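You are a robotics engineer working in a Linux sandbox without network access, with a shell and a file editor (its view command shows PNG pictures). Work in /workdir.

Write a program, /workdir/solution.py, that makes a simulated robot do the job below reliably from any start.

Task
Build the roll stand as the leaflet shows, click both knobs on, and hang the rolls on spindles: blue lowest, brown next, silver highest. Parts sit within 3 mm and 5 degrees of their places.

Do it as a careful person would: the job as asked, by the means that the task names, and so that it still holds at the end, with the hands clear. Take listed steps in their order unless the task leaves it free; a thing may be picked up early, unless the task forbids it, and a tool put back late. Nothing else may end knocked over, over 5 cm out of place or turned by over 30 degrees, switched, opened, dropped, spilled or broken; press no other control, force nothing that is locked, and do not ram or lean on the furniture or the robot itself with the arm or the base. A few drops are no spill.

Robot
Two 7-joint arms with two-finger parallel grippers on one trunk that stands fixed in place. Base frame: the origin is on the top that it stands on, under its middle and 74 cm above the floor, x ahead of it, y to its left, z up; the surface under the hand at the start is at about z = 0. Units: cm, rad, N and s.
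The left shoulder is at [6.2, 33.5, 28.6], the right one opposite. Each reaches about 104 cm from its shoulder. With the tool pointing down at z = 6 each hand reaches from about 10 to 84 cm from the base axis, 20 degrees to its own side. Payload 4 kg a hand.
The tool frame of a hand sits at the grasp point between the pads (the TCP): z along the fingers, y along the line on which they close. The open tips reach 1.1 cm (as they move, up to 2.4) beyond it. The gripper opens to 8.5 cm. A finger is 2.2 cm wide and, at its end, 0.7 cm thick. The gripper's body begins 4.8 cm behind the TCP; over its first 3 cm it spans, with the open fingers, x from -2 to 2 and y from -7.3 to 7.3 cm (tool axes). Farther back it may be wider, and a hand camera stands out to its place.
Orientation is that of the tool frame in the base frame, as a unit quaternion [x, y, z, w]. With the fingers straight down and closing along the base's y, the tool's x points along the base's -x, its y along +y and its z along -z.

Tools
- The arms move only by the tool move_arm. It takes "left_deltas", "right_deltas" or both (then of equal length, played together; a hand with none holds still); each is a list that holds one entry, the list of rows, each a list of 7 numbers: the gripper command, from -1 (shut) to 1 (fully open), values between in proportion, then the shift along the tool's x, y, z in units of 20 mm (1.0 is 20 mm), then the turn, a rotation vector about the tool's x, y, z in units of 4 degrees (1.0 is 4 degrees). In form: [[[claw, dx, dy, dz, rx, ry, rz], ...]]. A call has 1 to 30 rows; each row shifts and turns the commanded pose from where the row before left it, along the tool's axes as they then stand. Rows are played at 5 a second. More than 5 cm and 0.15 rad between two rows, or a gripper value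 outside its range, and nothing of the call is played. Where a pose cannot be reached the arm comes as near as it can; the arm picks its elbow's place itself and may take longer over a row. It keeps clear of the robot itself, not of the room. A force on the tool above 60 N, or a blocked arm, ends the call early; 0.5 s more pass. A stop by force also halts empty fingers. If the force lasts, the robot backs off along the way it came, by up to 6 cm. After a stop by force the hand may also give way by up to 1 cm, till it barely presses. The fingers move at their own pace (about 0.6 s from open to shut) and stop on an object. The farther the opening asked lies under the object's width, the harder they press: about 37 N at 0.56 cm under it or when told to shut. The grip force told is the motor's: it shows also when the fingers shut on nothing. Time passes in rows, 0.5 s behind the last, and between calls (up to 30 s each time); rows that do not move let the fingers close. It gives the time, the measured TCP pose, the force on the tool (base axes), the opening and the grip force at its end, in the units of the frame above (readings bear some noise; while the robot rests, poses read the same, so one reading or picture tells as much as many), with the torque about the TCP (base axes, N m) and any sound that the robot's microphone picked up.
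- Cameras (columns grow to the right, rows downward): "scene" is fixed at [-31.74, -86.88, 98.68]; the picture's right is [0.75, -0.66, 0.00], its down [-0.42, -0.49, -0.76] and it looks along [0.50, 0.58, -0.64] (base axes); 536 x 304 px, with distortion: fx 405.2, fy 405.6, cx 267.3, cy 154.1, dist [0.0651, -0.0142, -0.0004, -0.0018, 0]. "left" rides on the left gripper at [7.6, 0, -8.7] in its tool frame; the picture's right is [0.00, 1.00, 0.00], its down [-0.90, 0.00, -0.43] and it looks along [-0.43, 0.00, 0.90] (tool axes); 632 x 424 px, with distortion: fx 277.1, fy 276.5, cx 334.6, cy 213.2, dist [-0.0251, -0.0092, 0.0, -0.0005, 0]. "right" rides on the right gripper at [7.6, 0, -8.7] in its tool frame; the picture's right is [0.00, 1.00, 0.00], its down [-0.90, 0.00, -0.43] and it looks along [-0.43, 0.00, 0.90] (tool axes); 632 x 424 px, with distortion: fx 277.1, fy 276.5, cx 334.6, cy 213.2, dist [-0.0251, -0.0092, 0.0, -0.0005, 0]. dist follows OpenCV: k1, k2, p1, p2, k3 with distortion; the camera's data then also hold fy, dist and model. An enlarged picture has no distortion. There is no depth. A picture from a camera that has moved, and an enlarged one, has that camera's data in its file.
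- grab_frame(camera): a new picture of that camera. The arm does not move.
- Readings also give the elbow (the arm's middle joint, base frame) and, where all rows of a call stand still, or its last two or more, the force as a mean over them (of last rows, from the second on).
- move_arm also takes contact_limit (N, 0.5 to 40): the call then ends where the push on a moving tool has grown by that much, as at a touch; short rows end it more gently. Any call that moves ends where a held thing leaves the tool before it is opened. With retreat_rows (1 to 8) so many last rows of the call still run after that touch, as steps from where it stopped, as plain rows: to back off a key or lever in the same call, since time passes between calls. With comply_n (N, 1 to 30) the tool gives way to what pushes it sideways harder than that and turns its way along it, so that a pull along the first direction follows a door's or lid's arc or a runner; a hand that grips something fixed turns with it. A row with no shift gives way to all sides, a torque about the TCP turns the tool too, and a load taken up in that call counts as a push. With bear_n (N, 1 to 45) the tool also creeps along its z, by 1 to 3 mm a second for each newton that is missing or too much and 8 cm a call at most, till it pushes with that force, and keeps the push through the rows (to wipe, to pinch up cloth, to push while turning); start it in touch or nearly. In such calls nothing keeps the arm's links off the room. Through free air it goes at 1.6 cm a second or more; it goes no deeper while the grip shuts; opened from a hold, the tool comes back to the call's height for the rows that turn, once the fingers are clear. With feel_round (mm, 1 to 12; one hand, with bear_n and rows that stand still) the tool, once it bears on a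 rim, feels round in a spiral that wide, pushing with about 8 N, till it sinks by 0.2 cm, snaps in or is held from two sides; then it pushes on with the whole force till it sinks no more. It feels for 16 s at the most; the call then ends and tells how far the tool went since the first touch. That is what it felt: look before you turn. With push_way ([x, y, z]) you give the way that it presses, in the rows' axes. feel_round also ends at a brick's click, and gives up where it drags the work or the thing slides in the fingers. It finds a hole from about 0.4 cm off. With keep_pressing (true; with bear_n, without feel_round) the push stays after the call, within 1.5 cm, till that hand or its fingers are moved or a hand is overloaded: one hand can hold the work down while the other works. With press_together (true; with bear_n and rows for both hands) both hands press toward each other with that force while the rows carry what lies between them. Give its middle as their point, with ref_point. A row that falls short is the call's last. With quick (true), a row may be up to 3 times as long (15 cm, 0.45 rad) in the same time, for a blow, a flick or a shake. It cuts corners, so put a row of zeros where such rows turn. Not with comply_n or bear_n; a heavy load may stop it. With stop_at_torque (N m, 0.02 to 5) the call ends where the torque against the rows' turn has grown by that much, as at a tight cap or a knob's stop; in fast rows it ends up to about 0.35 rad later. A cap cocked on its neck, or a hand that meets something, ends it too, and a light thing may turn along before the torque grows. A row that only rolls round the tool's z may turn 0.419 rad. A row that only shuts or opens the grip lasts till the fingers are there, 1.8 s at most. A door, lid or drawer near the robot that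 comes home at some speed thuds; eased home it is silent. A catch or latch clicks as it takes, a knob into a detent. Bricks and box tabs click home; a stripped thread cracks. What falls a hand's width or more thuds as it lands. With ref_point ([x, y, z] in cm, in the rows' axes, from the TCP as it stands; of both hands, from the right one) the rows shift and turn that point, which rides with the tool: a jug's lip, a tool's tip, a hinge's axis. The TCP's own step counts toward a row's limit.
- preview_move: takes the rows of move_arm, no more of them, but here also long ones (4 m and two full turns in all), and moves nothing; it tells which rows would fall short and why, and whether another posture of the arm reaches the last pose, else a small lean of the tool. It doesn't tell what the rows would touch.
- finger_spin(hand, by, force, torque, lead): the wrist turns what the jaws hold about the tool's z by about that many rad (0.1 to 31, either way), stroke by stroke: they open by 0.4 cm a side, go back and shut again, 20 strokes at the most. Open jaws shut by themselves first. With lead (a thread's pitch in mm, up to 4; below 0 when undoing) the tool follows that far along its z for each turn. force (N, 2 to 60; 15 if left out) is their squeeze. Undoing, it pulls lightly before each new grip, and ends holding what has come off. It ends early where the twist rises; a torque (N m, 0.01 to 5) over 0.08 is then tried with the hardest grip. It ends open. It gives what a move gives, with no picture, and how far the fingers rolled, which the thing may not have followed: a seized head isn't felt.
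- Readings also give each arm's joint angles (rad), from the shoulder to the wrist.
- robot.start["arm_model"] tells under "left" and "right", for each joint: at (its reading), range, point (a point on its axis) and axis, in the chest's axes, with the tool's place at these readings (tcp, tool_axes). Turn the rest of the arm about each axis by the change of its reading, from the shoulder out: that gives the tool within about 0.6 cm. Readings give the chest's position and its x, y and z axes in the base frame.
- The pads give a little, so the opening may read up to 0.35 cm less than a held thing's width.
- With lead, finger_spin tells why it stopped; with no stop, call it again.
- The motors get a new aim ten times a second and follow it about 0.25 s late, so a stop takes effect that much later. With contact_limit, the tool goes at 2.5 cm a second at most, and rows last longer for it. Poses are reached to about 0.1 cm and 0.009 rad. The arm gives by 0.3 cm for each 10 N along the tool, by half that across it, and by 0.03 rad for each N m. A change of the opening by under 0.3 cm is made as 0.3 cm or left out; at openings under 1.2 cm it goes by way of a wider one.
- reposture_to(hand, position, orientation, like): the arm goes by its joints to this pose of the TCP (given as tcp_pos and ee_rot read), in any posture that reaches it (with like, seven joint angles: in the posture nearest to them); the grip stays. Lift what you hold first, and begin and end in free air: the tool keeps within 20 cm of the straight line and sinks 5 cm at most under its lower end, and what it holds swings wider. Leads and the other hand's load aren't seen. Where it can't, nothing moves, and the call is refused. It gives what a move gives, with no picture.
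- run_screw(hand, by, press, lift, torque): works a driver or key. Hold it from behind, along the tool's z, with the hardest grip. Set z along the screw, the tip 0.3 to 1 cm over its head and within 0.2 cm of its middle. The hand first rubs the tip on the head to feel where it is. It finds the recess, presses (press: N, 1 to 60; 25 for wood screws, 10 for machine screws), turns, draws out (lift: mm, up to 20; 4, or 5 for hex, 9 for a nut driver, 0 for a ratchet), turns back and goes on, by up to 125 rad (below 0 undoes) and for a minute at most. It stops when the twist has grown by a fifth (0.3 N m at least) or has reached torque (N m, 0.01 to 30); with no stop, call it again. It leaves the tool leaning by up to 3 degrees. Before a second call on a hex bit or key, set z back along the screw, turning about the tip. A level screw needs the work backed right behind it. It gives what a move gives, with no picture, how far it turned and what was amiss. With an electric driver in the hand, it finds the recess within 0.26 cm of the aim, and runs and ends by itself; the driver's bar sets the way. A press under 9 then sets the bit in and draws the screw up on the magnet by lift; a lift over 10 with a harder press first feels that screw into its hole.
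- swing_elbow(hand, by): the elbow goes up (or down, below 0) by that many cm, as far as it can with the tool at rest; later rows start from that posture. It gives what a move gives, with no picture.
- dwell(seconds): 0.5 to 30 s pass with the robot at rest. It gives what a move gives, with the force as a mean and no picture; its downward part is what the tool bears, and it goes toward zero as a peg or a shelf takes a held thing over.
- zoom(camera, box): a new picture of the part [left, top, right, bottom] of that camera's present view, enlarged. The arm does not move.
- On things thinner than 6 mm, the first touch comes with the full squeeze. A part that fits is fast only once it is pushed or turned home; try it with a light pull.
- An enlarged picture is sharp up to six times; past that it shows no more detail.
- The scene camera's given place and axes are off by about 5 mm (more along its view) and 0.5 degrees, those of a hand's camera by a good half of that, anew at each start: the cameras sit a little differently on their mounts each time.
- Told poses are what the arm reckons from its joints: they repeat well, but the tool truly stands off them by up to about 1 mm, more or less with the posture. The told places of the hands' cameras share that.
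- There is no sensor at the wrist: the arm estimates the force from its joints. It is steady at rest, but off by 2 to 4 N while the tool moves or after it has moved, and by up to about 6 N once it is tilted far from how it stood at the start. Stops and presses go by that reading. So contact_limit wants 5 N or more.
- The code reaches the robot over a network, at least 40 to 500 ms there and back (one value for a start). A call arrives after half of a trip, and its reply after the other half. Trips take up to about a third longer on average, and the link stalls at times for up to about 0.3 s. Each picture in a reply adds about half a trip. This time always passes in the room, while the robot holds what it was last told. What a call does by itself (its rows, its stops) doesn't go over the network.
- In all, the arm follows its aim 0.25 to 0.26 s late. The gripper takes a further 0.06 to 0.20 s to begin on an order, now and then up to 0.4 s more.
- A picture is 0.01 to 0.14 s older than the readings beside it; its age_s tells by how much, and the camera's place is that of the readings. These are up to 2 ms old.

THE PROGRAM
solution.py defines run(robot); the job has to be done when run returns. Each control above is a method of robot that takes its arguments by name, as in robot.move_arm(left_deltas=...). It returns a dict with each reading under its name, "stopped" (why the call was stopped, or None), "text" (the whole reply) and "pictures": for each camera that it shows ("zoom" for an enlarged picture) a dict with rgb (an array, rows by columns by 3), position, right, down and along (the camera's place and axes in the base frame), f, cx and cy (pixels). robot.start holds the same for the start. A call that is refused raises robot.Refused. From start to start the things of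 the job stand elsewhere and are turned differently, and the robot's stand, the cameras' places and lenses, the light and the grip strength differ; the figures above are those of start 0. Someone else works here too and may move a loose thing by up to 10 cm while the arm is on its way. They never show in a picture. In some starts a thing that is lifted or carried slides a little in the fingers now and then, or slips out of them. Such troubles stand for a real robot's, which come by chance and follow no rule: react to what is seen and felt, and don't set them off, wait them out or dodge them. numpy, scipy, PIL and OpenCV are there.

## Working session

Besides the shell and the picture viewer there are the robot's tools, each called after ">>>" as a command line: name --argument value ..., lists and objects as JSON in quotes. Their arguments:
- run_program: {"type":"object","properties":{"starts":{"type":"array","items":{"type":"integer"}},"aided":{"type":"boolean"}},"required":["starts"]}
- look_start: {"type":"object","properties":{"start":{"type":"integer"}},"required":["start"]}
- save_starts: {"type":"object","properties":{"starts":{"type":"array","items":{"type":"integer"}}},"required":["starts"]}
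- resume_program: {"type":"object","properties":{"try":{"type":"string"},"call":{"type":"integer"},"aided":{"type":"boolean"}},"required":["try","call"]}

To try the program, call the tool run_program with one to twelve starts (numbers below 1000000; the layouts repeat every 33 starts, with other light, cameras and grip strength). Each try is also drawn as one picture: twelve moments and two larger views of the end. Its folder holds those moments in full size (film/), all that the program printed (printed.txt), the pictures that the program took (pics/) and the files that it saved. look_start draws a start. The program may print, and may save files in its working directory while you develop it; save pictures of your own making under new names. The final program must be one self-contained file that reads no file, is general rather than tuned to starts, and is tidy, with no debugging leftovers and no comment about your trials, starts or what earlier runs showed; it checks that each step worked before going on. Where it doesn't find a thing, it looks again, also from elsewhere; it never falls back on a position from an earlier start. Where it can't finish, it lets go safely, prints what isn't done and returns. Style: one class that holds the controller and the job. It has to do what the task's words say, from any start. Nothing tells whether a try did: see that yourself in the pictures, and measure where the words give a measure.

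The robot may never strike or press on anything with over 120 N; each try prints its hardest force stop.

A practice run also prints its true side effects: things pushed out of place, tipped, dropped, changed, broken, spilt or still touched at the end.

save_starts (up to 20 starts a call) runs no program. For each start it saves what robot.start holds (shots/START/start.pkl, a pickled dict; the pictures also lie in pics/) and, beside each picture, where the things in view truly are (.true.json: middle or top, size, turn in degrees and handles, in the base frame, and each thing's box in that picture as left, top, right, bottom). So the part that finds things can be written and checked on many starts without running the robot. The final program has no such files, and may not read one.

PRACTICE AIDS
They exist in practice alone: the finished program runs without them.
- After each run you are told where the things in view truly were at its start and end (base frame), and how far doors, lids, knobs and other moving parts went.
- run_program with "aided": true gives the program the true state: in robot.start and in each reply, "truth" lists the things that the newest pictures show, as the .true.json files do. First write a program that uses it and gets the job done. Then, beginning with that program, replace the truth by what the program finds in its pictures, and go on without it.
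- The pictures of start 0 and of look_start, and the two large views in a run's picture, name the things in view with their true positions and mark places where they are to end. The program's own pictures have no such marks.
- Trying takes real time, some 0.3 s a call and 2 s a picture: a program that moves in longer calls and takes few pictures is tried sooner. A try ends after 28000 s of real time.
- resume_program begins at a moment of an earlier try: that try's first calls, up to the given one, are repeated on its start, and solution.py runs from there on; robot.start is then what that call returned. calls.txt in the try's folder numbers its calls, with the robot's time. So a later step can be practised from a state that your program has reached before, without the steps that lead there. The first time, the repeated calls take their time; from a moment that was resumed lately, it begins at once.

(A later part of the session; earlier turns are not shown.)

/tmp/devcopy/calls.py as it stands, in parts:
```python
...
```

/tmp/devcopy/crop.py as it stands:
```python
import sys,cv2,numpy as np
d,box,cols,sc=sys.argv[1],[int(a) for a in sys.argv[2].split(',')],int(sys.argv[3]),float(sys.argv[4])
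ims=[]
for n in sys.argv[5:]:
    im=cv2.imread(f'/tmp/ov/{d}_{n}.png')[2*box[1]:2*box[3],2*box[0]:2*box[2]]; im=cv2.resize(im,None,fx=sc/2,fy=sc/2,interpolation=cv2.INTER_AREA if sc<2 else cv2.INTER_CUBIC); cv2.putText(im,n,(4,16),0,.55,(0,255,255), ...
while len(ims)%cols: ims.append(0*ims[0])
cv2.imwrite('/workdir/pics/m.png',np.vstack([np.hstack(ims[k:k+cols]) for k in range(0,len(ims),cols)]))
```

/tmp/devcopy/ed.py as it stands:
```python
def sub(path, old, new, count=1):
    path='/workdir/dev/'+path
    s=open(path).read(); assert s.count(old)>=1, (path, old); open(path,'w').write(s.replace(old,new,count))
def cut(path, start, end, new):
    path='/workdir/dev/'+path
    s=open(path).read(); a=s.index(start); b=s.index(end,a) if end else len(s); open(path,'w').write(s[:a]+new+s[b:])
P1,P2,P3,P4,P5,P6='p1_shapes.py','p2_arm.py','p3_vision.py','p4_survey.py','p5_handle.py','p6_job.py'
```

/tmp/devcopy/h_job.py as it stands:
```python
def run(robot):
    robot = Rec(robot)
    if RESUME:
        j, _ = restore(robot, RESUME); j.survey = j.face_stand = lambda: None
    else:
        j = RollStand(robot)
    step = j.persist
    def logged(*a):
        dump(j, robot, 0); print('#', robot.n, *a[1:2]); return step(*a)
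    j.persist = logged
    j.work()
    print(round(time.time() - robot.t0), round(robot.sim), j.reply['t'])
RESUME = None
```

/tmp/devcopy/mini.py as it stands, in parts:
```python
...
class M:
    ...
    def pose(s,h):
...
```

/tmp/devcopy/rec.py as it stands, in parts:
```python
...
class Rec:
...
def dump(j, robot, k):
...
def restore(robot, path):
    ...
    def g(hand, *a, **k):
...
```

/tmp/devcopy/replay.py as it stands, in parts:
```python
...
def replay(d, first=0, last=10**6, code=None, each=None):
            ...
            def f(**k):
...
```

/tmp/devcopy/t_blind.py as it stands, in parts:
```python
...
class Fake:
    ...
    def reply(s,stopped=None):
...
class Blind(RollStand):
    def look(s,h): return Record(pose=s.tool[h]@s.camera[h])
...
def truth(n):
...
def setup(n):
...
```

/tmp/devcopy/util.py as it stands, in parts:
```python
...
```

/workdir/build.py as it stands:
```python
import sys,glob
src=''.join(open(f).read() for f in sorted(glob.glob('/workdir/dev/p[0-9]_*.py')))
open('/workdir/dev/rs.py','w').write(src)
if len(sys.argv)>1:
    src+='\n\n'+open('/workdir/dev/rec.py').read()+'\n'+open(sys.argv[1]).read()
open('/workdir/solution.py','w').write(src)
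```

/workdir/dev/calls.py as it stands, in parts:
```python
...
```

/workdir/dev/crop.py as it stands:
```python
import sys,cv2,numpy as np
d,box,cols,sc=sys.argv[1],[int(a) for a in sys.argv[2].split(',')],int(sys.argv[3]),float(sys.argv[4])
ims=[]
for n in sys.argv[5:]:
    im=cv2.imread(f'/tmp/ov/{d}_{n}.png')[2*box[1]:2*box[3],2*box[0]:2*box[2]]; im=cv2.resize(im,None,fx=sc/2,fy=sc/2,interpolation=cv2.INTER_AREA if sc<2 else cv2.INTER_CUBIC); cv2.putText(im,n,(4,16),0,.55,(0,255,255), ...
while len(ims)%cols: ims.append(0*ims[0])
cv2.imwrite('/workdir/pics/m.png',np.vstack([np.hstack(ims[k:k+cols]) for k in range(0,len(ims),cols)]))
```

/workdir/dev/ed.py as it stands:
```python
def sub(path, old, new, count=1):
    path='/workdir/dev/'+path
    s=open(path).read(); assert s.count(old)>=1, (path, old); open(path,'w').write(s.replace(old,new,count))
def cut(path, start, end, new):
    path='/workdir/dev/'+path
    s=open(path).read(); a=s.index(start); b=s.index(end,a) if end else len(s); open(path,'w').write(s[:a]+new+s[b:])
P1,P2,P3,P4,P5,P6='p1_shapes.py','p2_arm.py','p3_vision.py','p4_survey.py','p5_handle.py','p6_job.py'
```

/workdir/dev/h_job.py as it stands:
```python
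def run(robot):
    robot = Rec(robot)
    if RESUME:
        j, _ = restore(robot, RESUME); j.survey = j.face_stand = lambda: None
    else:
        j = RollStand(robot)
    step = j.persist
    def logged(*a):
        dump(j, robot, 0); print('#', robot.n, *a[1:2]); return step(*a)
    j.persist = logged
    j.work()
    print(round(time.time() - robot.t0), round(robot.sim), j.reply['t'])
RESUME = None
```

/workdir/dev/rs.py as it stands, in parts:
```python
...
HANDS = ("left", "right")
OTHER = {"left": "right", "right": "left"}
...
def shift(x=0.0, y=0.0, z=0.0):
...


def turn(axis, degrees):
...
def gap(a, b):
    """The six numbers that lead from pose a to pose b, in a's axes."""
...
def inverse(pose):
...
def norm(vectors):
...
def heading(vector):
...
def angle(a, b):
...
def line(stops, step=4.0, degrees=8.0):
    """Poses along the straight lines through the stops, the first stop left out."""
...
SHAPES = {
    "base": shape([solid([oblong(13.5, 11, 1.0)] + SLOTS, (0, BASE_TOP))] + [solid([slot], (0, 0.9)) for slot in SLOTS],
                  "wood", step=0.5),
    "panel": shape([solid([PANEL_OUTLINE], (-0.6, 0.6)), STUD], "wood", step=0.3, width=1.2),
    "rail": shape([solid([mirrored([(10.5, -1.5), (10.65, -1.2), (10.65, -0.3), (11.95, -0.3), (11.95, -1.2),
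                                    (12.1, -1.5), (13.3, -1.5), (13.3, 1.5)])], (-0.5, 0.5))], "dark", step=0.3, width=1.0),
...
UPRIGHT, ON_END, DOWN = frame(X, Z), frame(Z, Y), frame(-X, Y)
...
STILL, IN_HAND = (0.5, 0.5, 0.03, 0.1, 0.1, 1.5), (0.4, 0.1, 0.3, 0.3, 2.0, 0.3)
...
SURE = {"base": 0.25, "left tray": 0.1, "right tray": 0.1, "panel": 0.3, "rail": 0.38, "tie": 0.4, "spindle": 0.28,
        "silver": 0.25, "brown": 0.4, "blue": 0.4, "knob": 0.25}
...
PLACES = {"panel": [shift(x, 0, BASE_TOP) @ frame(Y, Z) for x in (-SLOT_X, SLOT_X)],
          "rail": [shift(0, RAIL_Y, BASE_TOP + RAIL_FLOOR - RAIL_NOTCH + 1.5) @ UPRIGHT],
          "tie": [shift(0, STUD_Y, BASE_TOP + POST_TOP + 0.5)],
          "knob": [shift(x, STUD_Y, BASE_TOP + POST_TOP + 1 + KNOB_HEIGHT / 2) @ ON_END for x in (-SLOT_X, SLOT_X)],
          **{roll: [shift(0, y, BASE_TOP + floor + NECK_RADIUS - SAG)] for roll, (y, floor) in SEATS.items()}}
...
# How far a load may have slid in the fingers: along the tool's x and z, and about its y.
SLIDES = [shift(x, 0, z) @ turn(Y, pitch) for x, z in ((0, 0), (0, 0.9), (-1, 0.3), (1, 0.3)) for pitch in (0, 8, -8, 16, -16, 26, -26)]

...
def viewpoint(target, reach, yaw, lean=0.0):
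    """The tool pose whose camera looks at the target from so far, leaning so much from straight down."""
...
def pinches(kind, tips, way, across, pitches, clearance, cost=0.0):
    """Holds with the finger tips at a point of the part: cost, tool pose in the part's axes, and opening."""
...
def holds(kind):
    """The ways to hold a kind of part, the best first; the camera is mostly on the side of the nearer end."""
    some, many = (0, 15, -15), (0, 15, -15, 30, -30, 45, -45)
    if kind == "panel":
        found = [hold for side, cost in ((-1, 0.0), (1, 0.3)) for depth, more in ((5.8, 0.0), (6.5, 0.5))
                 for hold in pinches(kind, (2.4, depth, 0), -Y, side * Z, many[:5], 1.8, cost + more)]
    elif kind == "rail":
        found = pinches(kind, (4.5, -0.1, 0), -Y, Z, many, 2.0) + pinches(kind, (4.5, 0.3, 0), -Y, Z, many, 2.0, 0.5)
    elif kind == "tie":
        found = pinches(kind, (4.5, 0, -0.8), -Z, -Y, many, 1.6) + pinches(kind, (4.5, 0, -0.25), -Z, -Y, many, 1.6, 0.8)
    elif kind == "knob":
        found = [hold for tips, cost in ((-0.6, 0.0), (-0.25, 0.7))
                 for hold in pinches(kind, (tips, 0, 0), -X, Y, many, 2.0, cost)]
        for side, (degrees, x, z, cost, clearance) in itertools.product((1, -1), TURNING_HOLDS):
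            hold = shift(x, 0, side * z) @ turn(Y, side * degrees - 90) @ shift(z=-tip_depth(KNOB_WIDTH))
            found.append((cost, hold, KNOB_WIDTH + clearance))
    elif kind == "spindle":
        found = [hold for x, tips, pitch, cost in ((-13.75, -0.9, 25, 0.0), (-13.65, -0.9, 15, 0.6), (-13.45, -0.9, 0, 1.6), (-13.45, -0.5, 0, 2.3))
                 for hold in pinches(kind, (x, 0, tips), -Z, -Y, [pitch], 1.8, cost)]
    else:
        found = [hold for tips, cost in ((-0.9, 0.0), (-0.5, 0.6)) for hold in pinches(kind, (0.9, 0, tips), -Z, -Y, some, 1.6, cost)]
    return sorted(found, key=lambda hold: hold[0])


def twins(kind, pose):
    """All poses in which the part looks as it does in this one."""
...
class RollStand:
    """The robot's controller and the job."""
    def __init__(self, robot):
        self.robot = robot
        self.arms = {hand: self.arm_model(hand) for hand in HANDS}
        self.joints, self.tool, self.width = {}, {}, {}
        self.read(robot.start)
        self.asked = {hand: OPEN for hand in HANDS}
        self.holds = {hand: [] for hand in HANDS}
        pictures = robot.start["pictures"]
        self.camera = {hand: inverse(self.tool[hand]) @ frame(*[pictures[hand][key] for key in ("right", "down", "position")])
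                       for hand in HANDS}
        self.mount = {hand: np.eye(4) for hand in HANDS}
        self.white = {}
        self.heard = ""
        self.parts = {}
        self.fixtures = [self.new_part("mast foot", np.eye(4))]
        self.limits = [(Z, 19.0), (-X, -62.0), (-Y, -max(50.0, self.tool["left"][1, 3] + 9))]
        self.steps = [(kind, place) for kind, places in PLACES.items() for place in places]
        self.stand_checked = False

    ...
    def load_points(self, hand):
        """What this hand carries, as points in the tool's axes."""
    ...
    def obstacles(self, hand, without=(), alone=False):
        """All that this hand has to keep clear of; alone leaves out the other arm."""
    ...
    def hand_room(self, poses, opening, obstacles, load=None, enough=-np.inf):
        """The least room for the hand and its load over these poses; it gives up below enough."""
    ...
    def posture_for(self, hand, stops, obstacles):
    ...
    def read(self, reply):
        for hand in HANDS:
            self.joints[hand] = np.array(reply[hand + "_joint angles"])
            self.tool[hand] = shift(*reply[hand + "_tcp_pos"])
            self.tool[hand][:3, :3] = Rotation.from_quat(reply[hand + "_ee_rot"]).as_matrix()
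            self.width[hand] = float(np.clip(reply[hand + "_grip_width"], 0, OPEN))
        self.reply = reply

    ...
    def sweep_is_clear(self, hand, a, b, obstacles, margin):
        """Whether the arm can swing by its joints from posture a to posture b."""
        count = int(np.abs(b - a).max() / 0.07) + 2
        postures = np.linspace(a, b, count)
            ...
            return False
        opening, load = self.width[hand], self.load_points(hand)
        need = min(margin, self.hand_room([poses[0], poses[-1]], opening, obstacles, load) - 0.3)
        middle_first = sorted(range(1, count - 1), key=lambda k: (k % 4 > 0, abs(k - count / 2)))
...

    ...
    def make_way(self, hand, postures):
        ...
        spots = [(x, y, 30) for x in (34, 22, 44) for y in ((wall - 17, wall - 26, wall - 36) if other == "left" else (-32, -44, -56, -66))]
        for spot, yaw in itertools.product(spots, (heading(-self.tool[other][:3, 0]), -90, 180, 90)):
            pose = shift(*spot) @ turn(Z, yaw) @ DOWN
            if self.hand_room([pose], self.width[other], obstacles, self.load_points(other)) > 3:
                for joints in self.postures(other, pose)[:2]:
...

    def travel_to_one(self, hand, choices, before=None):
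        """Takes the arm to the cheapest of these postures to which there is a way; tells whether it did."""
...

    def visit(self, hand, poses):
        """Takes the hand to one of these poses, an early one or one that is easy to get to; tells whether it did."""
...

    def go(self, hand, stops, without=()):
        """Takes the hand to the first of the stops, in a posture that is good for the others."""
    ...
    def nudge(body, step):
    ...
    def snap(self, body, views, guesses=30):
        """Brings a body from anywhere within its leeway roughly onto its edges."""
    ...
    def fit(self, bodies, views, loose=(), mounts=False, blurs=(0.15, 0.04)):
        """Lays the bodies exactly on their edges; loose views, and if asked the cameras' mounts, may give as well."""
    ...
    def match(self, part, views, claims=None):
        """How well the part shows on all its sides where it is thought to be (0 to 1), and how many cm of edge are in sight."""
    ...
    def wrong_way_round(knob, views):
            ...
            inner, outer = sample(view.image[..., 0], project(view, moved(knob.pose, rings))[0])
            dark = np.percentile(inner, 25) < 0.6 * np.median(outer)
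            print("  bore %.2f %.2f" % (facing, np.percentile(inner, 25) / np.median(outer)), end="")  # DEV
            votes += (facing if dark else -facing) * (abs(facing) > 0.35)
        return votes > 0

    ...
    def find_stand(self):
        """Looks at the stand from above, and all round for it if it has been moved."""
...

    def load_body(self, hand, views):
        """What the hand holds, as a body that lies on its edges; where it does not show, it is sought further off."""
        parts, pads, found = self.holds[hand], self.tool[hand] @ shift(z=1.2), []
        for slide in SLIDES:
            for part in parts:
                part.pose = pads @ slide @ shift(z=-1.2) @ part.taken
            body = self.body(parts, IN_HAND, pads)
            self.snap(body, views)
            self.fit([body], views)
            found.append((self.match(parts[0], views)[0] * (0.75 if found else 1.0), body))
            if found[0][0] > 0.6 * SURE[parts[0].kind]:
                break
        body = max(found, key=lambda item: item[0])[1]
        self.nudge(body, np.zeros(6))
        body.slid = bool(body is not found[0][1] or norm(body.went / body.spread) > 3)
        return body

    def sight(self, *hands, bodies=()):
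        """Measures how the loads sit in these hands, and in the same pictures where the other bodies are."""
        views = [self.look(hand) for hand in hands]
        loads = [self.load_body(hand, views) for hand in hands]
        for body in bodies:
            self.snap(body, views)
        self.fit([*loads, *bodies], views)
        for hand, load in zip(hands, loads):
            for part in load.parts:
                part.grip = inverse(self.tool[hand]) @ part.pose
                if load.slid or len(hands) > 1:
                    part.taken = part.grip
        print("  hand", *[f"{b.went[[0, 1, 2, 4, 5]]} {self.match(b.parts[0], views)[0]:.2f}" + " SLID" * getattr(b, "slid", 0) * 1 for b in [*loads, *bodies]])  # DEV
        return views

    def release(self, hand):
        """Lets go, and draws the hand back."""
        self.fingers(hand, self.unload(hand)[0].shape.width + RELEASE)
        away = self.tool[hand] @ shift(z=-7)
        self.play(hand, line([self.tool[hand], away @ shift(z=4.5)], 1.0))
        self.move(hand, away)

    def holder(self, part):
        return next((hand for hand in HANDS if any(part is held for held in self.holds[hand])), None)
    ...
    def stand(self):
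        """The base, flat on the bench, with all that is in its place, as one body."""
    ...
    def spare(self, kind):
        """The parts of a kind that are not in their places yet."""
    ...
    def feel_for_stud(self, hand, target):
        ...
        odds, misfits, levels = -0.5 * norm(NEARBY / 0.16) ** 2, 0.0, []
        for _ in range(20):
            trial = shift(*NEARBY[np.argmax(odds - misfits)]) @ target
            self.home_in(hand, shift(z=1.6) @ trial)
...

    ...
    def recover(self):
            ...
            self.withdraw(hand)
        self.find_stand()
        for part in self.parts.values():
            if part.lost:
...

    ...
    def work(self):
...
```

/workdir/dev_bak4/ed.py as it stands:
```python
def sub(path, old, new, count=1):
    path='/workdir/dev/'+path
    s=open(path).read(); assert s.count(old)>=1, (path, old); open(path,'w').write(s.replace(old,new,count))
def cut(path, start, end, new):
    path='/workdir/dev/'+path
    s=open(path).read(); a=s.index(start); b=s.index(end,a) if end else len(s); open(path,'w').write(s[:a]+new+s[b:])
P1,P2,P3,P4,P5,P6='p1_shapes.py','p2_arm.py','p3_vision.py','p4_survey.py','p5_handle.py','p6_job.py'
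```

View /workdir/pics/m.png

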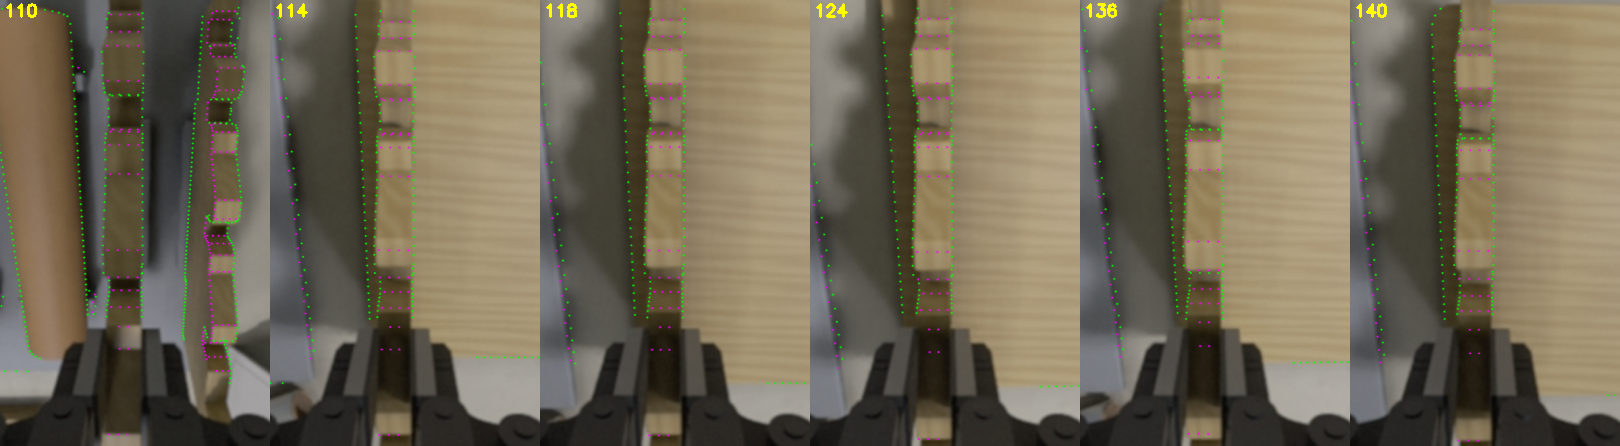

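```bash
cd /workdir/dev; cat > t_grab.py <<'EOF'
"""Caches (state, view) of all pictures taken with a load in the viewing hand: /tmp/held_<run>"""
from replay import *
import copy
for d in sys.argv[1:]:
    got=[]
    def each(g,j,v,n):
        if j.holds[v.hand]:
            st={a:b for a,b in vars(j).items() if a in ('parts','holds','tool','width','mount','camera','joints','fixtures')}
            shapes={id(p):p.shape for p in j.parts.values()}
            for p in j.parts.values(): p.shape=None
            fx=st.pop('fixtures'); st=copy.deepcopy(st)
            for p in j.parts.values(): p.shape=shapes[id(p)]
            v=copy.copy(v); v.image=np.float16(v.image); v.tints=np.float16(v.tints)
            got.append((n,st,v))
    with contextlib.redirect_stdout(io.StringIO()): replay(d,0,10**6,None,each)
    pickle.dump(got,open('/tmp/held_'+d,'wb')); print(d,len(got))
EOF
cat > t_slide.py <<'EOF'
from util import *
def load(d):
    for n,st,v in pickle.load(open('/tmp/held_'+d,'rb')):
        j=RollStand.__new__(RollStand); vars(j).update(st)
        for p in j.parts.values(): p.shape=SHAPES[p.kind]
        v.image=np.float32(v.image); v.tints=np.float32(v.tints)
        yield n,j,v
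if __name__=='__main__':
  for n,j,v in load(sys.argv[1]):
    if not int(sys.argv[2])<=n<=int(sys.argv[3]): continue
    hand=v.hand; parts,pads,found=j.holds[hand],j.tool[hand]@shift(z=1.2),[]
    for slide in SLIDES:
        for part in parts: part.pose=pads@slide@shift(z=-1.2)@part.taken
        body=j.body(parts,IN_HAND,pads); j.snap(body,[v]); j.fit([body],[v])
        found.append((j.match(parts[0],[v])[0],gap(pads,parts[0].pose@inverse(parts[0].taken)@shift(z=1.2))[[0,2,4]]))
    print(n,parts[0].name,'%.2f'%found[0][0],found[0][1].round(2),'|',*['%.2f %s'%(s,g.round(2)) for s,g in sorted(found,key=lambda f:-f[0])[:3]])
EOF
(OMP_NUM_THREADS=1 python3 t_grab.py 022_start116 & OMP_NUM_THREADS=1 python3 t_grab.py 022_start113; wait); time python3 t_slide.py 022_start116 100 225
```

```text
022_start113 55
022_start116 62
110 panel 1 0.48 [-0.01  0.51  0.45] | 0.48 [-0.03  0.52  0.78] 0.48 [-0.02  0.52  0.51] 0.48 [-0.02  0.52  0.55]
114 panel 1 0.31 [-0.06  0.53 -0.91] | 0.41 [ 0.03  1.36 -0.59] 0.36 [0.18 1.17 2.55] 0.35 [0.21 1.12 2.  ]
118 panel 1 0.35 [-0.05  0.5  -0.54] | 0.43 [ 0.03  1.35 -0.07] 0.39 [0.21 1.09 2.51] 0.39 [0.19 1.14 3.08]
124 panel 1 0.35 [-0.04  0.34 -0.65] | 0.45 [ 0.02  1.16 -0.15] 0.43 [0.01 1.18 0.2 ] 0.39 [0.2  0.92 2.69]
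136 panel 1 0.29 [-0.01  0.34 -0.98] | 0.39 [ 0.03  1.16 -0.22] 0.38 [0.02 1.18 0.12] 0.34 [ 0.38  0.29 -8.13]
140 panel 1 0.32 [-0.06  0.26 -3.33] | 0.43 [ 0.03  1.11 -3.11] 0.43 [ 0.02  1.12 -2.89] 0.37 [  0.42   0.19 -10.84]
144 panel 1 0.30 [-0.14  0.21 -2.53] | 0.43 [ 0.07  0.99 -3.83] 0.43 [ 0.05  1.02 -3.44] 0.43 [ 0.06  1.   -3.73]
164 panel 2 0.52 [-0.02 -0.01  0.02] | 0.52 [-0.02 -0.01  0.02] 0.51 [-0.04  0.02  0.41] 0.46 [-0.03  0.8   1.44]
167 panel 2 0.42 [ 0.01 -0.03 -0.22] | 0.42 [ 0.02 -0.06 -0.66] 0.42 [ 0.01 -0.03 -0.22] 0.36 [-0.09  0.38  1.66]
169 panel 2 0.46 [ 0.01 -0.04 -0.3 ] | 0.47 [ 0.03 -0.07 -0.7 ] 0.46 [ 0.01 -0.04 -0.3 ] 0.45 [-0.01  0.02  0.1 ]
187 rail 0.65 [-0.04  0.07  0.56] | 0.65 [-0.04  0.07  0.56] 0.65 [-0.02  0.32  0.98] 0.64 [-0.04  0.2   3.95]
189 rail 0.57 [-0.02  0.09  0.2 ] | 0.57 [-0.    0.36  0.76] 0.57 [-0.02  0.09  0.2 ] 0.56 [ 0.02 -0.11 -4.59]
193 rail 0.55 [-0.02  0.12 -0.  ] | 0.55 [-0.02  0.12 -0.  ] 0.54 [  0.24  -0.48 -12.66] 0.54 [0.01 0.45 0.36]
211 tie 0.72 [-0.04  0.05  0.84] | 0.72 [-0.04  0.05  0.84] 0.71 [-0.04  0.07  1.37] 0.70 [-0.04  0.05  0.35]
214 tie 0.61 [-0.06  0.06  3.24] | 0.62 [-0.06  0.07  2.75] 0.61 [-0.06  0.06  3.24] 0.61 [-0.06  0.03  2.64]
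218 tie 0.62 [-0.06  0.07  3.32] | 0.62 [-0.06  0.07  3.32] 0.62 [-0.06  0.03  2.65] 0.61 [-0.06  0.1   3.43]
real	0m14.464s
user	0m14.372s
sys	0m0.229s
```

```bash
cd /workdir/dev; cat > t_slide2.py <<'EOF'
from t_slide import *
for d in sys.argv[1:]:
  out={}
  for n,j,v in load(d):
    hand=v.hand; parts,pads,found=j.holds[hand],j.tool[hand]@shift(z=1.2),[]
    for slide in SLIDES:
        for part in parts: part.pose=pads@slide@shift(z=-1.2)@part.taken
        body=j.body(parts,IN_HAND,pads); j.snap(body,[v]); j.fit([body],[v])
        found.append((j.match(parts[0],[v])[0],gap(pads,parts[0].pose@inverse(parts[0].taken)@shift(z=1.2))[[0,2,4]]))
    far=[f for f in found if norm((f[1]-found[0][1])/[.3,.3,3])>1]
    s,g=max(far,key=lambda f:f[0]); r=s/found[0][0]
    out.setdefault(parts[0].kind,[]).append('%.2f'%r+(f'({n} {found[0][0]:.2f} {g.round(1)})' if r>1.06 else ''))
  for k,o in out.items(): print(d[-3:],k,*o)
EOF
(OMP_NUM_THREADS=1 python3 t_slide2.py 022_start116 & OMP_NUM_THREADS=1 python3 t_slide2.py 022_start113; wait)
```

```text
113 knob 0.95 0.94 1.02 0.95 0.82 0.95 1.10(199 0.32 [-0.3  0.3  2.8]) 1.13(203 0.29 [-0.6  0.6  9.8]) 1.18(206 0.24 [-0.2  0.2  3.2])
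113 panel 0.68 0.62 0.75 0.68 0.64 0.68
113 rail 0.96 1.00 0.97
113 tie 0.73 0.90 0.90
113 silver 0.89 0.86 0.85 0.85 0.84 0.87 1.04 1.11(280 0.33 [0.  0.5 0.8]) 1.24(284 0.23 [ 0.  -0.  11.1])
113 spindle 0.96 0.97 0.97 0.95 0.98 0.98 0.94 0.93 0.92
113 brown 0.91 0.98 0.98 0.99 0.99 1.00 0.90 0.95
113 blue 0.85 0.84 0.85 0.89 0.88 0.86 0.89 0.95
116 knob 0.96 0.99 0.99 0.95 1.04 1.04 0.98 1.02 1.06(241 0.28 [-0.2  0.2  2.2]) 0.96 0.99 0.98
116 panel 0.84 1.31(114 0.31 [ 0.   1.4 -0.6]) 1.25(118 0.35 [ 0.   1.4 -0.1]) 1.27(124 0.35 [ 0.   1.2 -0.2]) 1.37(136 0.29 [ 0.   1.2 -0.2]) 1.34(140 0.32 [ 0.   1.1 -3.1]) 1.45(144 0.30 [ 0.1  1.  -3.8]) 0.89 0.86 0.79
116 rail 0.98 0.99 0.98
116 tie 0.74 0.42 0.39
116 silver 0.76 1.02 1.02 0.86 0.90 1.03 0.96 0.95
116 spindle 1.06(350 0.36 [ 0.1  0.6 -5.5]) 0.73 0.74 0.94 0.84 0.81 0.89 1.02 1.03 1.08(486 0.10 [ 0.1 -0.2  7.6])
116 brown 0.85 0.95 0.93 0.98 0.98 0.85 1.01 0.98
116 blue 0.82 0.82 0.81 0.87 0.85 0.68 0.57 0.69
```

```bash
cd /workdir; sed -n '/^# 176/,/^# 226/p' runs/022_start116/printed.txt; cd dev; python3 calls.py 022_start116 209 224 | cut -c1-170; python3 replay.py 022_start116 209 226 >/dev/null; python3 crop.py 022_start116 234,0,434,330 4 1.5 211 214 218 221
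```

```text
# 176 rail
rail right 0.88 379.8
 pick rail right [ 0.02 -0.09  0.09  0.15  0.03 -0.25] 0.63 56
  hand [-0.04  0.06  0.07  0.55  0.06] 0.65
  hand [-0.02  0.06  0.09  0.2   0.05] 0.57 [-0.12  0.    0.07 -0.24 -0.17] 0.59
  stand 0.51
  hand [-0.02  0.06  0.12  0.01  0.08] 0.55 [-0.    0.06  0.1  -0.25  0.02] 0.57
  stand 0.48
  lower 0.01 [-0.7, 1.0, 2.9] True
  hand [-0.01  0.06  0.15 -0.68  0.07] 0.55 [ 0.01 -0.02  0.08 -0.14  0.04] 0.54
  misfit 0.2
  confirm rail 0.49 0.13 [ 0.05 -0.05 -0.06 -0.09  0.06 -0.18]
# 202 tie
tie right 0.42 416.3
 pick tie right [ 0.06  0.02  0.08  0.    0.2  -0.07] 0.66 67
  hand [-0.04  0.06  0.05  0.84 -0.26] 0.72
  hand [-0.06  0.05  0.06  3.25  0.07] 0.62 [ 0.03 -0.09  0.13 -0.11 -0.11] 0.39
  stand 0.34
  hand [-0.06  0.05  0.07  3.32  0.08] 0.62 [-0.03  0.01  0.08 -0.08  0.11] 0.43
  stand 0.35
  lower 1.51 [1.0, -2.2, 3.5] True
  feel [-0.14  0.05  0.04 -0.11 -2.62  0.11]
  hand [-0.06  0.05  0.07  5.97  0.03] 0.62 SLID [ 0.03 -0.    0.13  0.19 -0.23] 0.40
  misfit 0.2
  confirm tie 0.61 0.13 [-0.04 -0.02 -0.09 -0.11  0.11  0.09]
# 226 knob
209 move r 3 g0.00 [-0.01  0.01 -2.  ]  t 427.4 [43.62, -15.92, 6.06] F [-0.5, -0.8, -0.4] w 2.81 36.1  
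210 move r 3 g0.00 [-0.04  0.02 -5.  ]  t 428.6 [43.55, -15.93, 11.0] F [-0.1, -0.2, -0.4] w 2.81 35.5  
211 pic right
212 move r 5 g0.00 [ 0.02  0.03 -8.  ]  t 430.8 [43.57, -16.02, 19.05] F [1.4, 0.8, 1.0] w 2.81 35.8  
213 move r 13 g0.00 [-33.51  16.47  -2.4 ]  t 434.0 [26.64, 17.35, 21.56] F [1.8, -1.0, 0.8] w 2.81 36.0  
214 pic right
215 move r 2 g0.00 [ 0.2  -0.07  2.18]  t 435.3 [26.74, 17.14, 19.47] F [-0.7, -0.7, 1.3] w 2.81 35.2  
216 move r 1 g0.00 [-0.07  0.02  0.1 ]  t 436.3 [26.66, 17.18, 19.35] F [0.9, -0.1, 0.9] w 2.81 35.4  
217 move r 1 g0.00 [-0.04 -0.06 -0.02]  t 437.1 [26.73, 17.24, 19.3] F [-1.4, -0.9, 0.3] w 2.81 35.8  
218 pic right
219 move r 1 g0.00 [ 0.06  0.01 -0.09]  t 438.5 [26.74, 17.2, 19.41] F [-0.8, 0.4, 0.6] w 2.81 36.1  
220 move r 13 g0.00 [0.22 0.01 3.02] {'contact_limit': 8} t 440.7 [26.71, 17.22, 18.29] F [1.0, -2.2, 3.5] w 2.81 35.5 stopped in row 8 (right hand): the force on the too
221 move r 3 g0.00 [0. 0. 0.] {'bear_n': 12, 'push_way': [0.05938881933874324, 0.0006304545577361306, 0.9982347272383388], 'feel_round': 3} t 443.9 [26.67, 17.31, 16.75] 
222 pic right
223 move r 1 g3.40 [0. 0. 0.]  t 445.2 [26.67, 17.32, 16.74] F [2.1, 0.4, 1.1] w 3.4 0.1  [ WARN:0@0.077] global loadsave.cpp:275 findDecoder imread_('/tmp/ov/022_start116_221.png'): can't open/read file: check file path/integrity
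Traceback (most recent call last):
  File "/workdir/dev/crop.py", line 5, in <module>
    im=cv2.imread(f'/tmp/ov/{d}_{n}.png')[2*box[1]:2*box[3],2*box[0]:2*box[2]]; im=cv2.resize(im,None,fx=sc/2,fy=sc/2,interpolation=cv2.INTER_AREA if sc<2 else cv2.INTER_CUBIC); cv2.putText(im,n,(4,16),0,.55,(0,255,255),2); ims.append(im)
       ~~~~~~~~~~~~~~~~~~~~~~~~~~~~~~~~~~^^^^^^^^^^^^^^^^^^^^^^^^^^^^^^^^^^^^^
TypeError: 'NoneType' object is not subscriptable
```

```bash
cd /workdir/dev; cat > /tmp/e4.py <<'EOF'
import sys; sys.path.insert(0,'/workdir/dev')
from ed import *
sub(P1,'for x, z in ((0, 0), (0, 0.9), (-1, 0.3), (1, 0.3)) for pitch','for x, z in ((0, 0), (0, 0.8), (0, 1.6), (-1, 0.3), (1, 0.3)) for pitch')
cut(P5,'    def load_body(','    def release(','''    def load_body(self, hand, views):
        """What the hand holds, as a body that lies on its edges.

        Where it does not show it is sought further off, and so is any panel, whose steps look much alike.
        """
        parts, pads, found = self.holds[hand], self.tool[hand] @ shift(z=1.2), []
        thorough = parts[0].kind == "panel" or len(views) > sum(map(bool, self.holds.values()))
        for slide in SLIDES:
            for part in parts:
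                part.pose = pads @ slide @ shift(z=-1.2) @ part.taken
            body = self.body(parts, IN_HAND, pads)
            self.snap(body, views)
            self.fit([body], views)
            found.append((self.match(parts[0], views)[0] * (1.0 if not found else 0.92 if thorough else 0.75), body))
            if found[0][0] > 0.6 * SURE[parts[0].kind] and not thorough:
                break
        body = max(found, key=lambda item: item[0])[1]
        self.nudge(body, np.zeros(6))
        body.slid = bool(body is not found[0][1] or norm(body.went / body.spread) > 3)
        return body

    def sight(self, *hands, bodies=()):
        """Measures how the loads sit in these hands, and in the same pictures where the other bodies are."""
        views = [self.look(hand) for hand in hands]
        loads = {hand: self.load_body(hand, views) for hand in hands if self.holds[hand]}
        for body in bodies:
            self.snap(body, views)
        self.fit([*loads.values(), *bodies], views)
        for hand, load in loads.items():
            for part in load.parts:
                part.grip = inverse(self.tool[hand]) @ part.pose
                if load.slid or len(hands) > 1:
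                    part.taken = part.grip
        print("  hand", *[f"{b.went[[0, 1, 2, 4, 5]]} {self.match(b.parts[0], views)[0]:.2f}" + " SLID" * getattr(b, "slid", 0) * 1 for b in [*loads.values(), *bodies]])  # DEV
        return views

    def show(self, hand):
        """Holds the load up with its flank to the other hand's camera, which sees best how far it has slid."""
        side = 1 if hand == "left" else -1
        if self.visit(hand, [shift(34, side * y, 30) @ turn(Z, yaw) @ DOWN for y in (16, 24) for yaw in (0, 180)]):
            spot = self.tool[hand][:3, 3] - 3 * Z
            if self.visit(OTHER[hand], [viewpoint(spot, 36, 90 * side + yaw, lean) for lean in (60, 45) for yaw in (0, 25, -25)]):
                self.sight(hand, OTHER[hand])

''')
sub(P6,'''        self.find_stand()
        for part in self.parts.values():''','''        for hand in HANDS:
            if len(self.holds[hand]) == 1 and not self.holds[OTHER[hand]]:
                self.show(hand)
        self.find_stand()
        for part in self.parts.values():''')
sub(P6,'for _ in range(20):\n            trial','for _ in range(40):\n            trial')
sub(P4,'< 0.6 * np.median(outer)','< 0.45 * np.median(outer)')
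sub(P4,'(abs(facing) > 0.35)','(abs(facing) > 0.5)')
sub(P2,'''        opening, load = self.width[hand], self.load_points(hand)
        need = min(margin''','''        if any(abs((pose @ spindle.grip)[2, 0]) > 0.25 for pose in poses[1:] for spindle in self.holds[hand][1:]):
            return False
        opening, load = self.width[hand], self.load_points(hand)
        need = min(margin''')
sub(P2,'''"""Whether the arm can swing by its joints from posture a to posture b."""''','''"""Whether the arm can swing by its joints from posture a to posture b; a loose spindle has to stay about level."""''')
sub(P2,'''        for spot, yaw in itertools.product(spots, (heading(-self.tool[other][:3, 0]), -90, 180, 90)):
            pose = shift(*spot) @ turn(Z, yaw) @ DOWN
''','''        pitch = sum(np.degrees(np.arctan(spindle.grip[2, 0] / spindle.grip[0, 0])) for spindle in self.holds[other][1:])
        for spot, yaw in itertools.product(spots, (heading(-self.tool[other][:3, 0]), -90, 180, 90)):
            pose = shift(*spot) @ turn(Z, yaw) @ DOWN @ turn(Y, pitch)
''')
EOF
python3 /tmp/e4.py; cd ..; python3 build.py dev/h_job.py; cd dev; cat > t_23.py <<'EOF'
from t_blind import *
n=int(sys.argv[1]); r,j=setup(n)
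base=j.parts['base']
roll=j.parts['silver']; print(roll.pose,base.pose)
for flip in (0,180):
  base.pose=base.pose@turn(Z,flip)
  for p in j.parts.values(): p.place=None
  for kind in ('panel','rail','tie','knob'):
    for p,pl in zip(j.spare(kind),PLACES[kind]): p.place=pl
  j.stand()
  for hand in HANDS:
    obst=j.obstacles(hand,[roll],alone=True)
    for cost,hold,op in holds('silver')[:3]:
        o=[]
        for pose in twins('silver',roll.pose):
            tool=pose@hold; rm=j.hand_room([tool]+line([tool,tool@shift(z=-7)],1.0),op,obst)
            o.append((round(rm,2),round(angle(tool[:3,2],-Z))))
        print(flip,hand,cost,[(float(a),b) for a,b in sorted(o)[::-1][:3]])
EOF
python3 t_23.py 23; python3 - <<'EOF'
from t_blind import *
print([t for t in truth(23) if 'foil' in t['name']])
# show() feasibility
for n in (17,4,9):
  for hand in HANDS:
    r,j=setup(n); p=j.parts['panel 1']; p.grip=p.taken=inverse(holds('panel')[0][1]); j.holds[hand]=[p]; r.w[hand]=j.width[hand]=j.asked[hand]=1.2
    j.show(hand); print(n,hand,r.t,r.rep,[j.tool[h][:3,3] for h in HANDS])
EOF
```

```text
[[ 0.985 -0.174  0.    16.8  ]
 [ 0.174  0.985  0.    12.2  ]
 [ 0.     0.     1.     1.7  ]
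 [ 0.     0.     0.     1.   ]] [[ 0.998  0.07   0.    27.4  ]
 [-0.07   0.998  0.    -1.8  ]
 [ 0.     0.     1.     0.   ]
 [ 0.     0.     0.     1.   ]]
0 left 0.0 [(-0.73, 20), (-0.84, 14), (-0.85, 27)]
0 left 0.6 [(-0.65, 27), (-0.7, 20), (-0.85, 20)]
0 left 1.0 [(-0.7, 31), (-0.87, 25), (-0.88, 20)]
0 right 0.0 [(-0.73, 20), (-0.84, 14), (-0.85, 27)]
0 right 0.6 [(-0.65, 27), (-0.7, 20), (-0.85, 20)]
0 right 1.0 [(-0.7, 31), (-0.87, 25), (-0.88, 20)]
180 left 0.0 [(-0.38, 20), (-0.47, 27), (-0.58, 20)]
180 left 0.6 [(-0.35, 27), (-0.38, 20), (-0.39, 14)]
180 left 1.0 [(-0.43, 25), (-0.54, 25), (-0.6, 20)]
180 right 0.0 [(-0.38, 20), (-0.47, 27), (-0.58, 20)]
180 right 0.6 [(-0.35, 27), (-0.38, 20), (-0.39, 14)]
180 right 1.0 [(-0.43, 25), (-0.54, 25), (-0.6, 20)]
[{'name': 'small foil roll', 'centre': [16.8, 12.2, 1.7], 'size': [20.0, 3.5, 3.5], 'yaw': 10.0, 'tilt': 120, 'foot_top_z': [-0.6, 4.1], 'box': [204, 177, 220, 255]}]
  hand [0. 0. 0. 0. 0.] 1.00
17 left 18.99999999999997 0 [array([43.988, 41.702, 29.985]), array([42.459, -2.055, 42.196])]
  hand [0. 0. 0. 0. 0.] 1.00
17 right 6.200000000000003 0 [array([33.959,  3.963, 42.154]), array([ 33.979, -16.017,  29.939])]
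  hand [0. 0. 0. 0. 0.] 1.00
4 left 7.800000000000003 0 [array([33.962, 15.974, 30.055]), array([42.383, -2.134, 42.274])]
  hand [0. 0. 0. 0. 0.] 1.00
4 right 16.49999999999998 0 [array([33.997,  3.958, 42.211]), array([ 33.997, -16.007,  29.998])]
  hand [0. 0. 0. 0. 0.] 1.00
9 left 6.800000000000003 0 [array([34.037, 16.041, 30.018]), array([34.019, -3.935, 42.231])]
  hand [0. 0. 0. 0. 0.] 1.00
9 right 20.499999999999968 0 [array([33.997,  3.96 , 42.212]), array([ 43.974, -32.013,  29.999])]
```

```bash
cd /workdir/dev; cat > /tmp/e5.py <<'EOF'
import sys; sys.path.insert(0,'/workdir/dev')
from ed import *
cut(P2,'    def visit(','    def go(','''    def visit(self, hand, poses, alone=True):
        """Takes the hand to an early or easy one of these poses, and tells whether it did; if alone, the other arm makes way."""
        obstacles, choices = self.obstacles(hand, alone=alone), []
        for rank, pose in enumerate(poses):
            if len(choices) < 4 and self.hand_room([pose], self.width[hand], obstacles, self.load_points(hand)) > 1.5:
                joints = self.posture_for(hand, [pose], obstacles)
                if joints is not None:
                    choices.append((0.3 * rank + np.abs(joints - self.joints[hand]).max() + 3 * max(abs(joints[6]) - 2.5, 0), joints))
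        return self.travel_to_one(hand, choices, self.make_way if alone else None)

''')
sub(P5,'for yaw in (0, 25, -25)]):','for yaw in (0, 25, -25)], alone=False):')
EOF
python3 /tmp/e5.py; cd ..; python3 build.py dev/h_job.py; cd dev; sed -i "s/for cost,hold,op in holds('silver')\[:3\]:/for cost,hold,op in [h for x in (-4,-3,-2,2,3,4) for h in pinches('silver',(x,0,-.7),-Z,-Y,[0],1.0,x)]:/; s/for hand in HANDS:/for hand in HANDS[:1]:/" t_23.py; python3 t_23.py 23 | tail -12
```

```text
0 left -4.0 [(0.06, 20), (-0.15, 20), (-0.25, 27)]
0 left -3.0 [(0.06, 20), (-0.25, 27), (-0.45, 20)]
0 left -2.0 [(-0.17, 20), (-0.25, 27), (-0.66, 14)]
0 left 2.0 [(-0.17, 20), (-0.25, 27), (-0.66, 14)]
0 left 3.0 [(0.06, 20), (-0.25, 27), (-0.45, 20)]
0 left 4.0 [(0.06, 20), (-0.13, 20), (-0.25, 27)]
180 left -4.0 [(0.06, 20), (0.06, 20), (-0.1, 14)]
180 left -3.0 [(0.06, 20), (-0.24, 14), (-0.25, 27)]
180 left -2.0 [(-0.04, 20), (-0.25, 27), (-0.25, 14)]
180 left 2.0 [(-0.04, 20), (-0.25, 27), (-0.25, 14)]
180 left 3.0 [(0.06, 20), (-0.24, 14), (-0.25, 27)]
180 left 4.0 [(0.06, 20), (0.06, 20), (-0.1, 14)]
```

```bash
cd /workdir/dev; cat > /tmp/e6.py <<'EOF'
import sys; sys.path.insert(0,'/workdir/dev')
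from ed import *
sub(P1,'''some, 1.6, cost)]
''','''some, 1.6, cost)]
        found += [hold for x in (0.9, 2.3, -2.3, 3.5, -3.5) for hold in pinches(kind, (x, 0, -0.7), -Z, -Y, some, 1.0, 1.4 * abs(x))]
''')
EOF
python3 /tmp/e6.py; cd ..; python3 build.py dev/h_job.py; cd dev; OMP_NUM_THREADS=1 python3 t_blind.py 23 19;  python3 - <<'EOF'
from t_blind import *
for n in (17,4,9):
  for hand in HANDS:
    r,j=setup(n); p=j.parts['panel 1']; p.grip=p.taken=inverse(holds('panel')[0][1]); j.holds[hand]=[p]; r.w[hand]=j.width[hand]=j.asked[hand]=1.2
    j.show(hand); print(n,hand,r.t,r.rep,[j.tool[h][:3,3] for h in HANDS])
EOF
```

```text
23 OK t=420 rep=3 cpu=112 | paL1.7 paL1.1 raR0.7 tiR0.8 knL0.8 knL1.2 siR9.0 spL4.1 brL1.8 spR1.7 blL3.5 spR1.6 | ['45.0 0.3', '35.0 0.3', '20.0 2.5']
19 OK t=394 rep=1 cpu=122 | paL1.8 paL1.3 raR0.5 tiR0.5 knL0.8 knR3.2 siR9.1 spL1.9 brL1.8 spR2.0 blL3.0 spR2.0 | ['47.0 0.3', '35.0 0.3', '20.0 2.5']
  hand [0. 0. 0. 0. 0.] 1.00
17 left 15.299999999999981 0 [array([34.022, 16.038, 29.98 ]), array([42.459, -2.055, 42.196])]
  hand [0. 0. 0. 0. 0.] 1.00
17 right 6.200000000000003 0 [array([33.959,  3.963, 42.154]), array([ 33.979, -16.017,  29.939])]
  hand [0. 0. 0. 0. 0.] 1.00
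4 left 7.800000000000003 0 [array([33.962, 15.974, 30.055]), array([42.383, -2.134, 42.274])]
  hand [0. 0. 0. 0. 0.] 1.00
4 right 16.49999999999998 0 [array([33.997,  3.958, 42.211]), array([ 33.997, -16.007,  29.998])]
  hand [0. 0. 0. 0. 0.] 1.00
9 left 6.800000000000003 0 [array([34.037, 16.041, 30.018]), array([34.019, -3.935, 42.231])]
  hand [0. 0. 0. 0. 0.] 1.00
9 right 18.199999999999974 0 [array([33.997,  3.96 , 42.212]), array([ 33.996, -16.005,  29.999])]
```

```bash
cd /workdir; cat > dev/h_job.py <<'EOF'
def run(robot):
    import contextlib
    robot = Rec(robot)
    with open('verbose.txt', 'w', buffering=1) as f, contextlib.redirect_stdout(f):
        if RESUME:
            j, _ = restore(robot, RESUME); j.survey = j.face_stand = lambda: None
        else:
            j = RollStand(robot)
        step = j.persist
        def logged(*a):
            dump(j, robot, 0); print('#', robot.n, *a[1:2]); return step(*a)
        j.persist = logged
        j.work()
    for l in open('verbose.txt'):
        if any(w in l for w in ('Trouble', 'Giving', 'The stand')): print(l.rstrip()[-150:])
    print(round(time.time() - robot.t0), round(robot.sim), j.reply['t'])
RESUME = None
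EOF
python3 build.py dev/h_job.py
```

```text
(no output)
```

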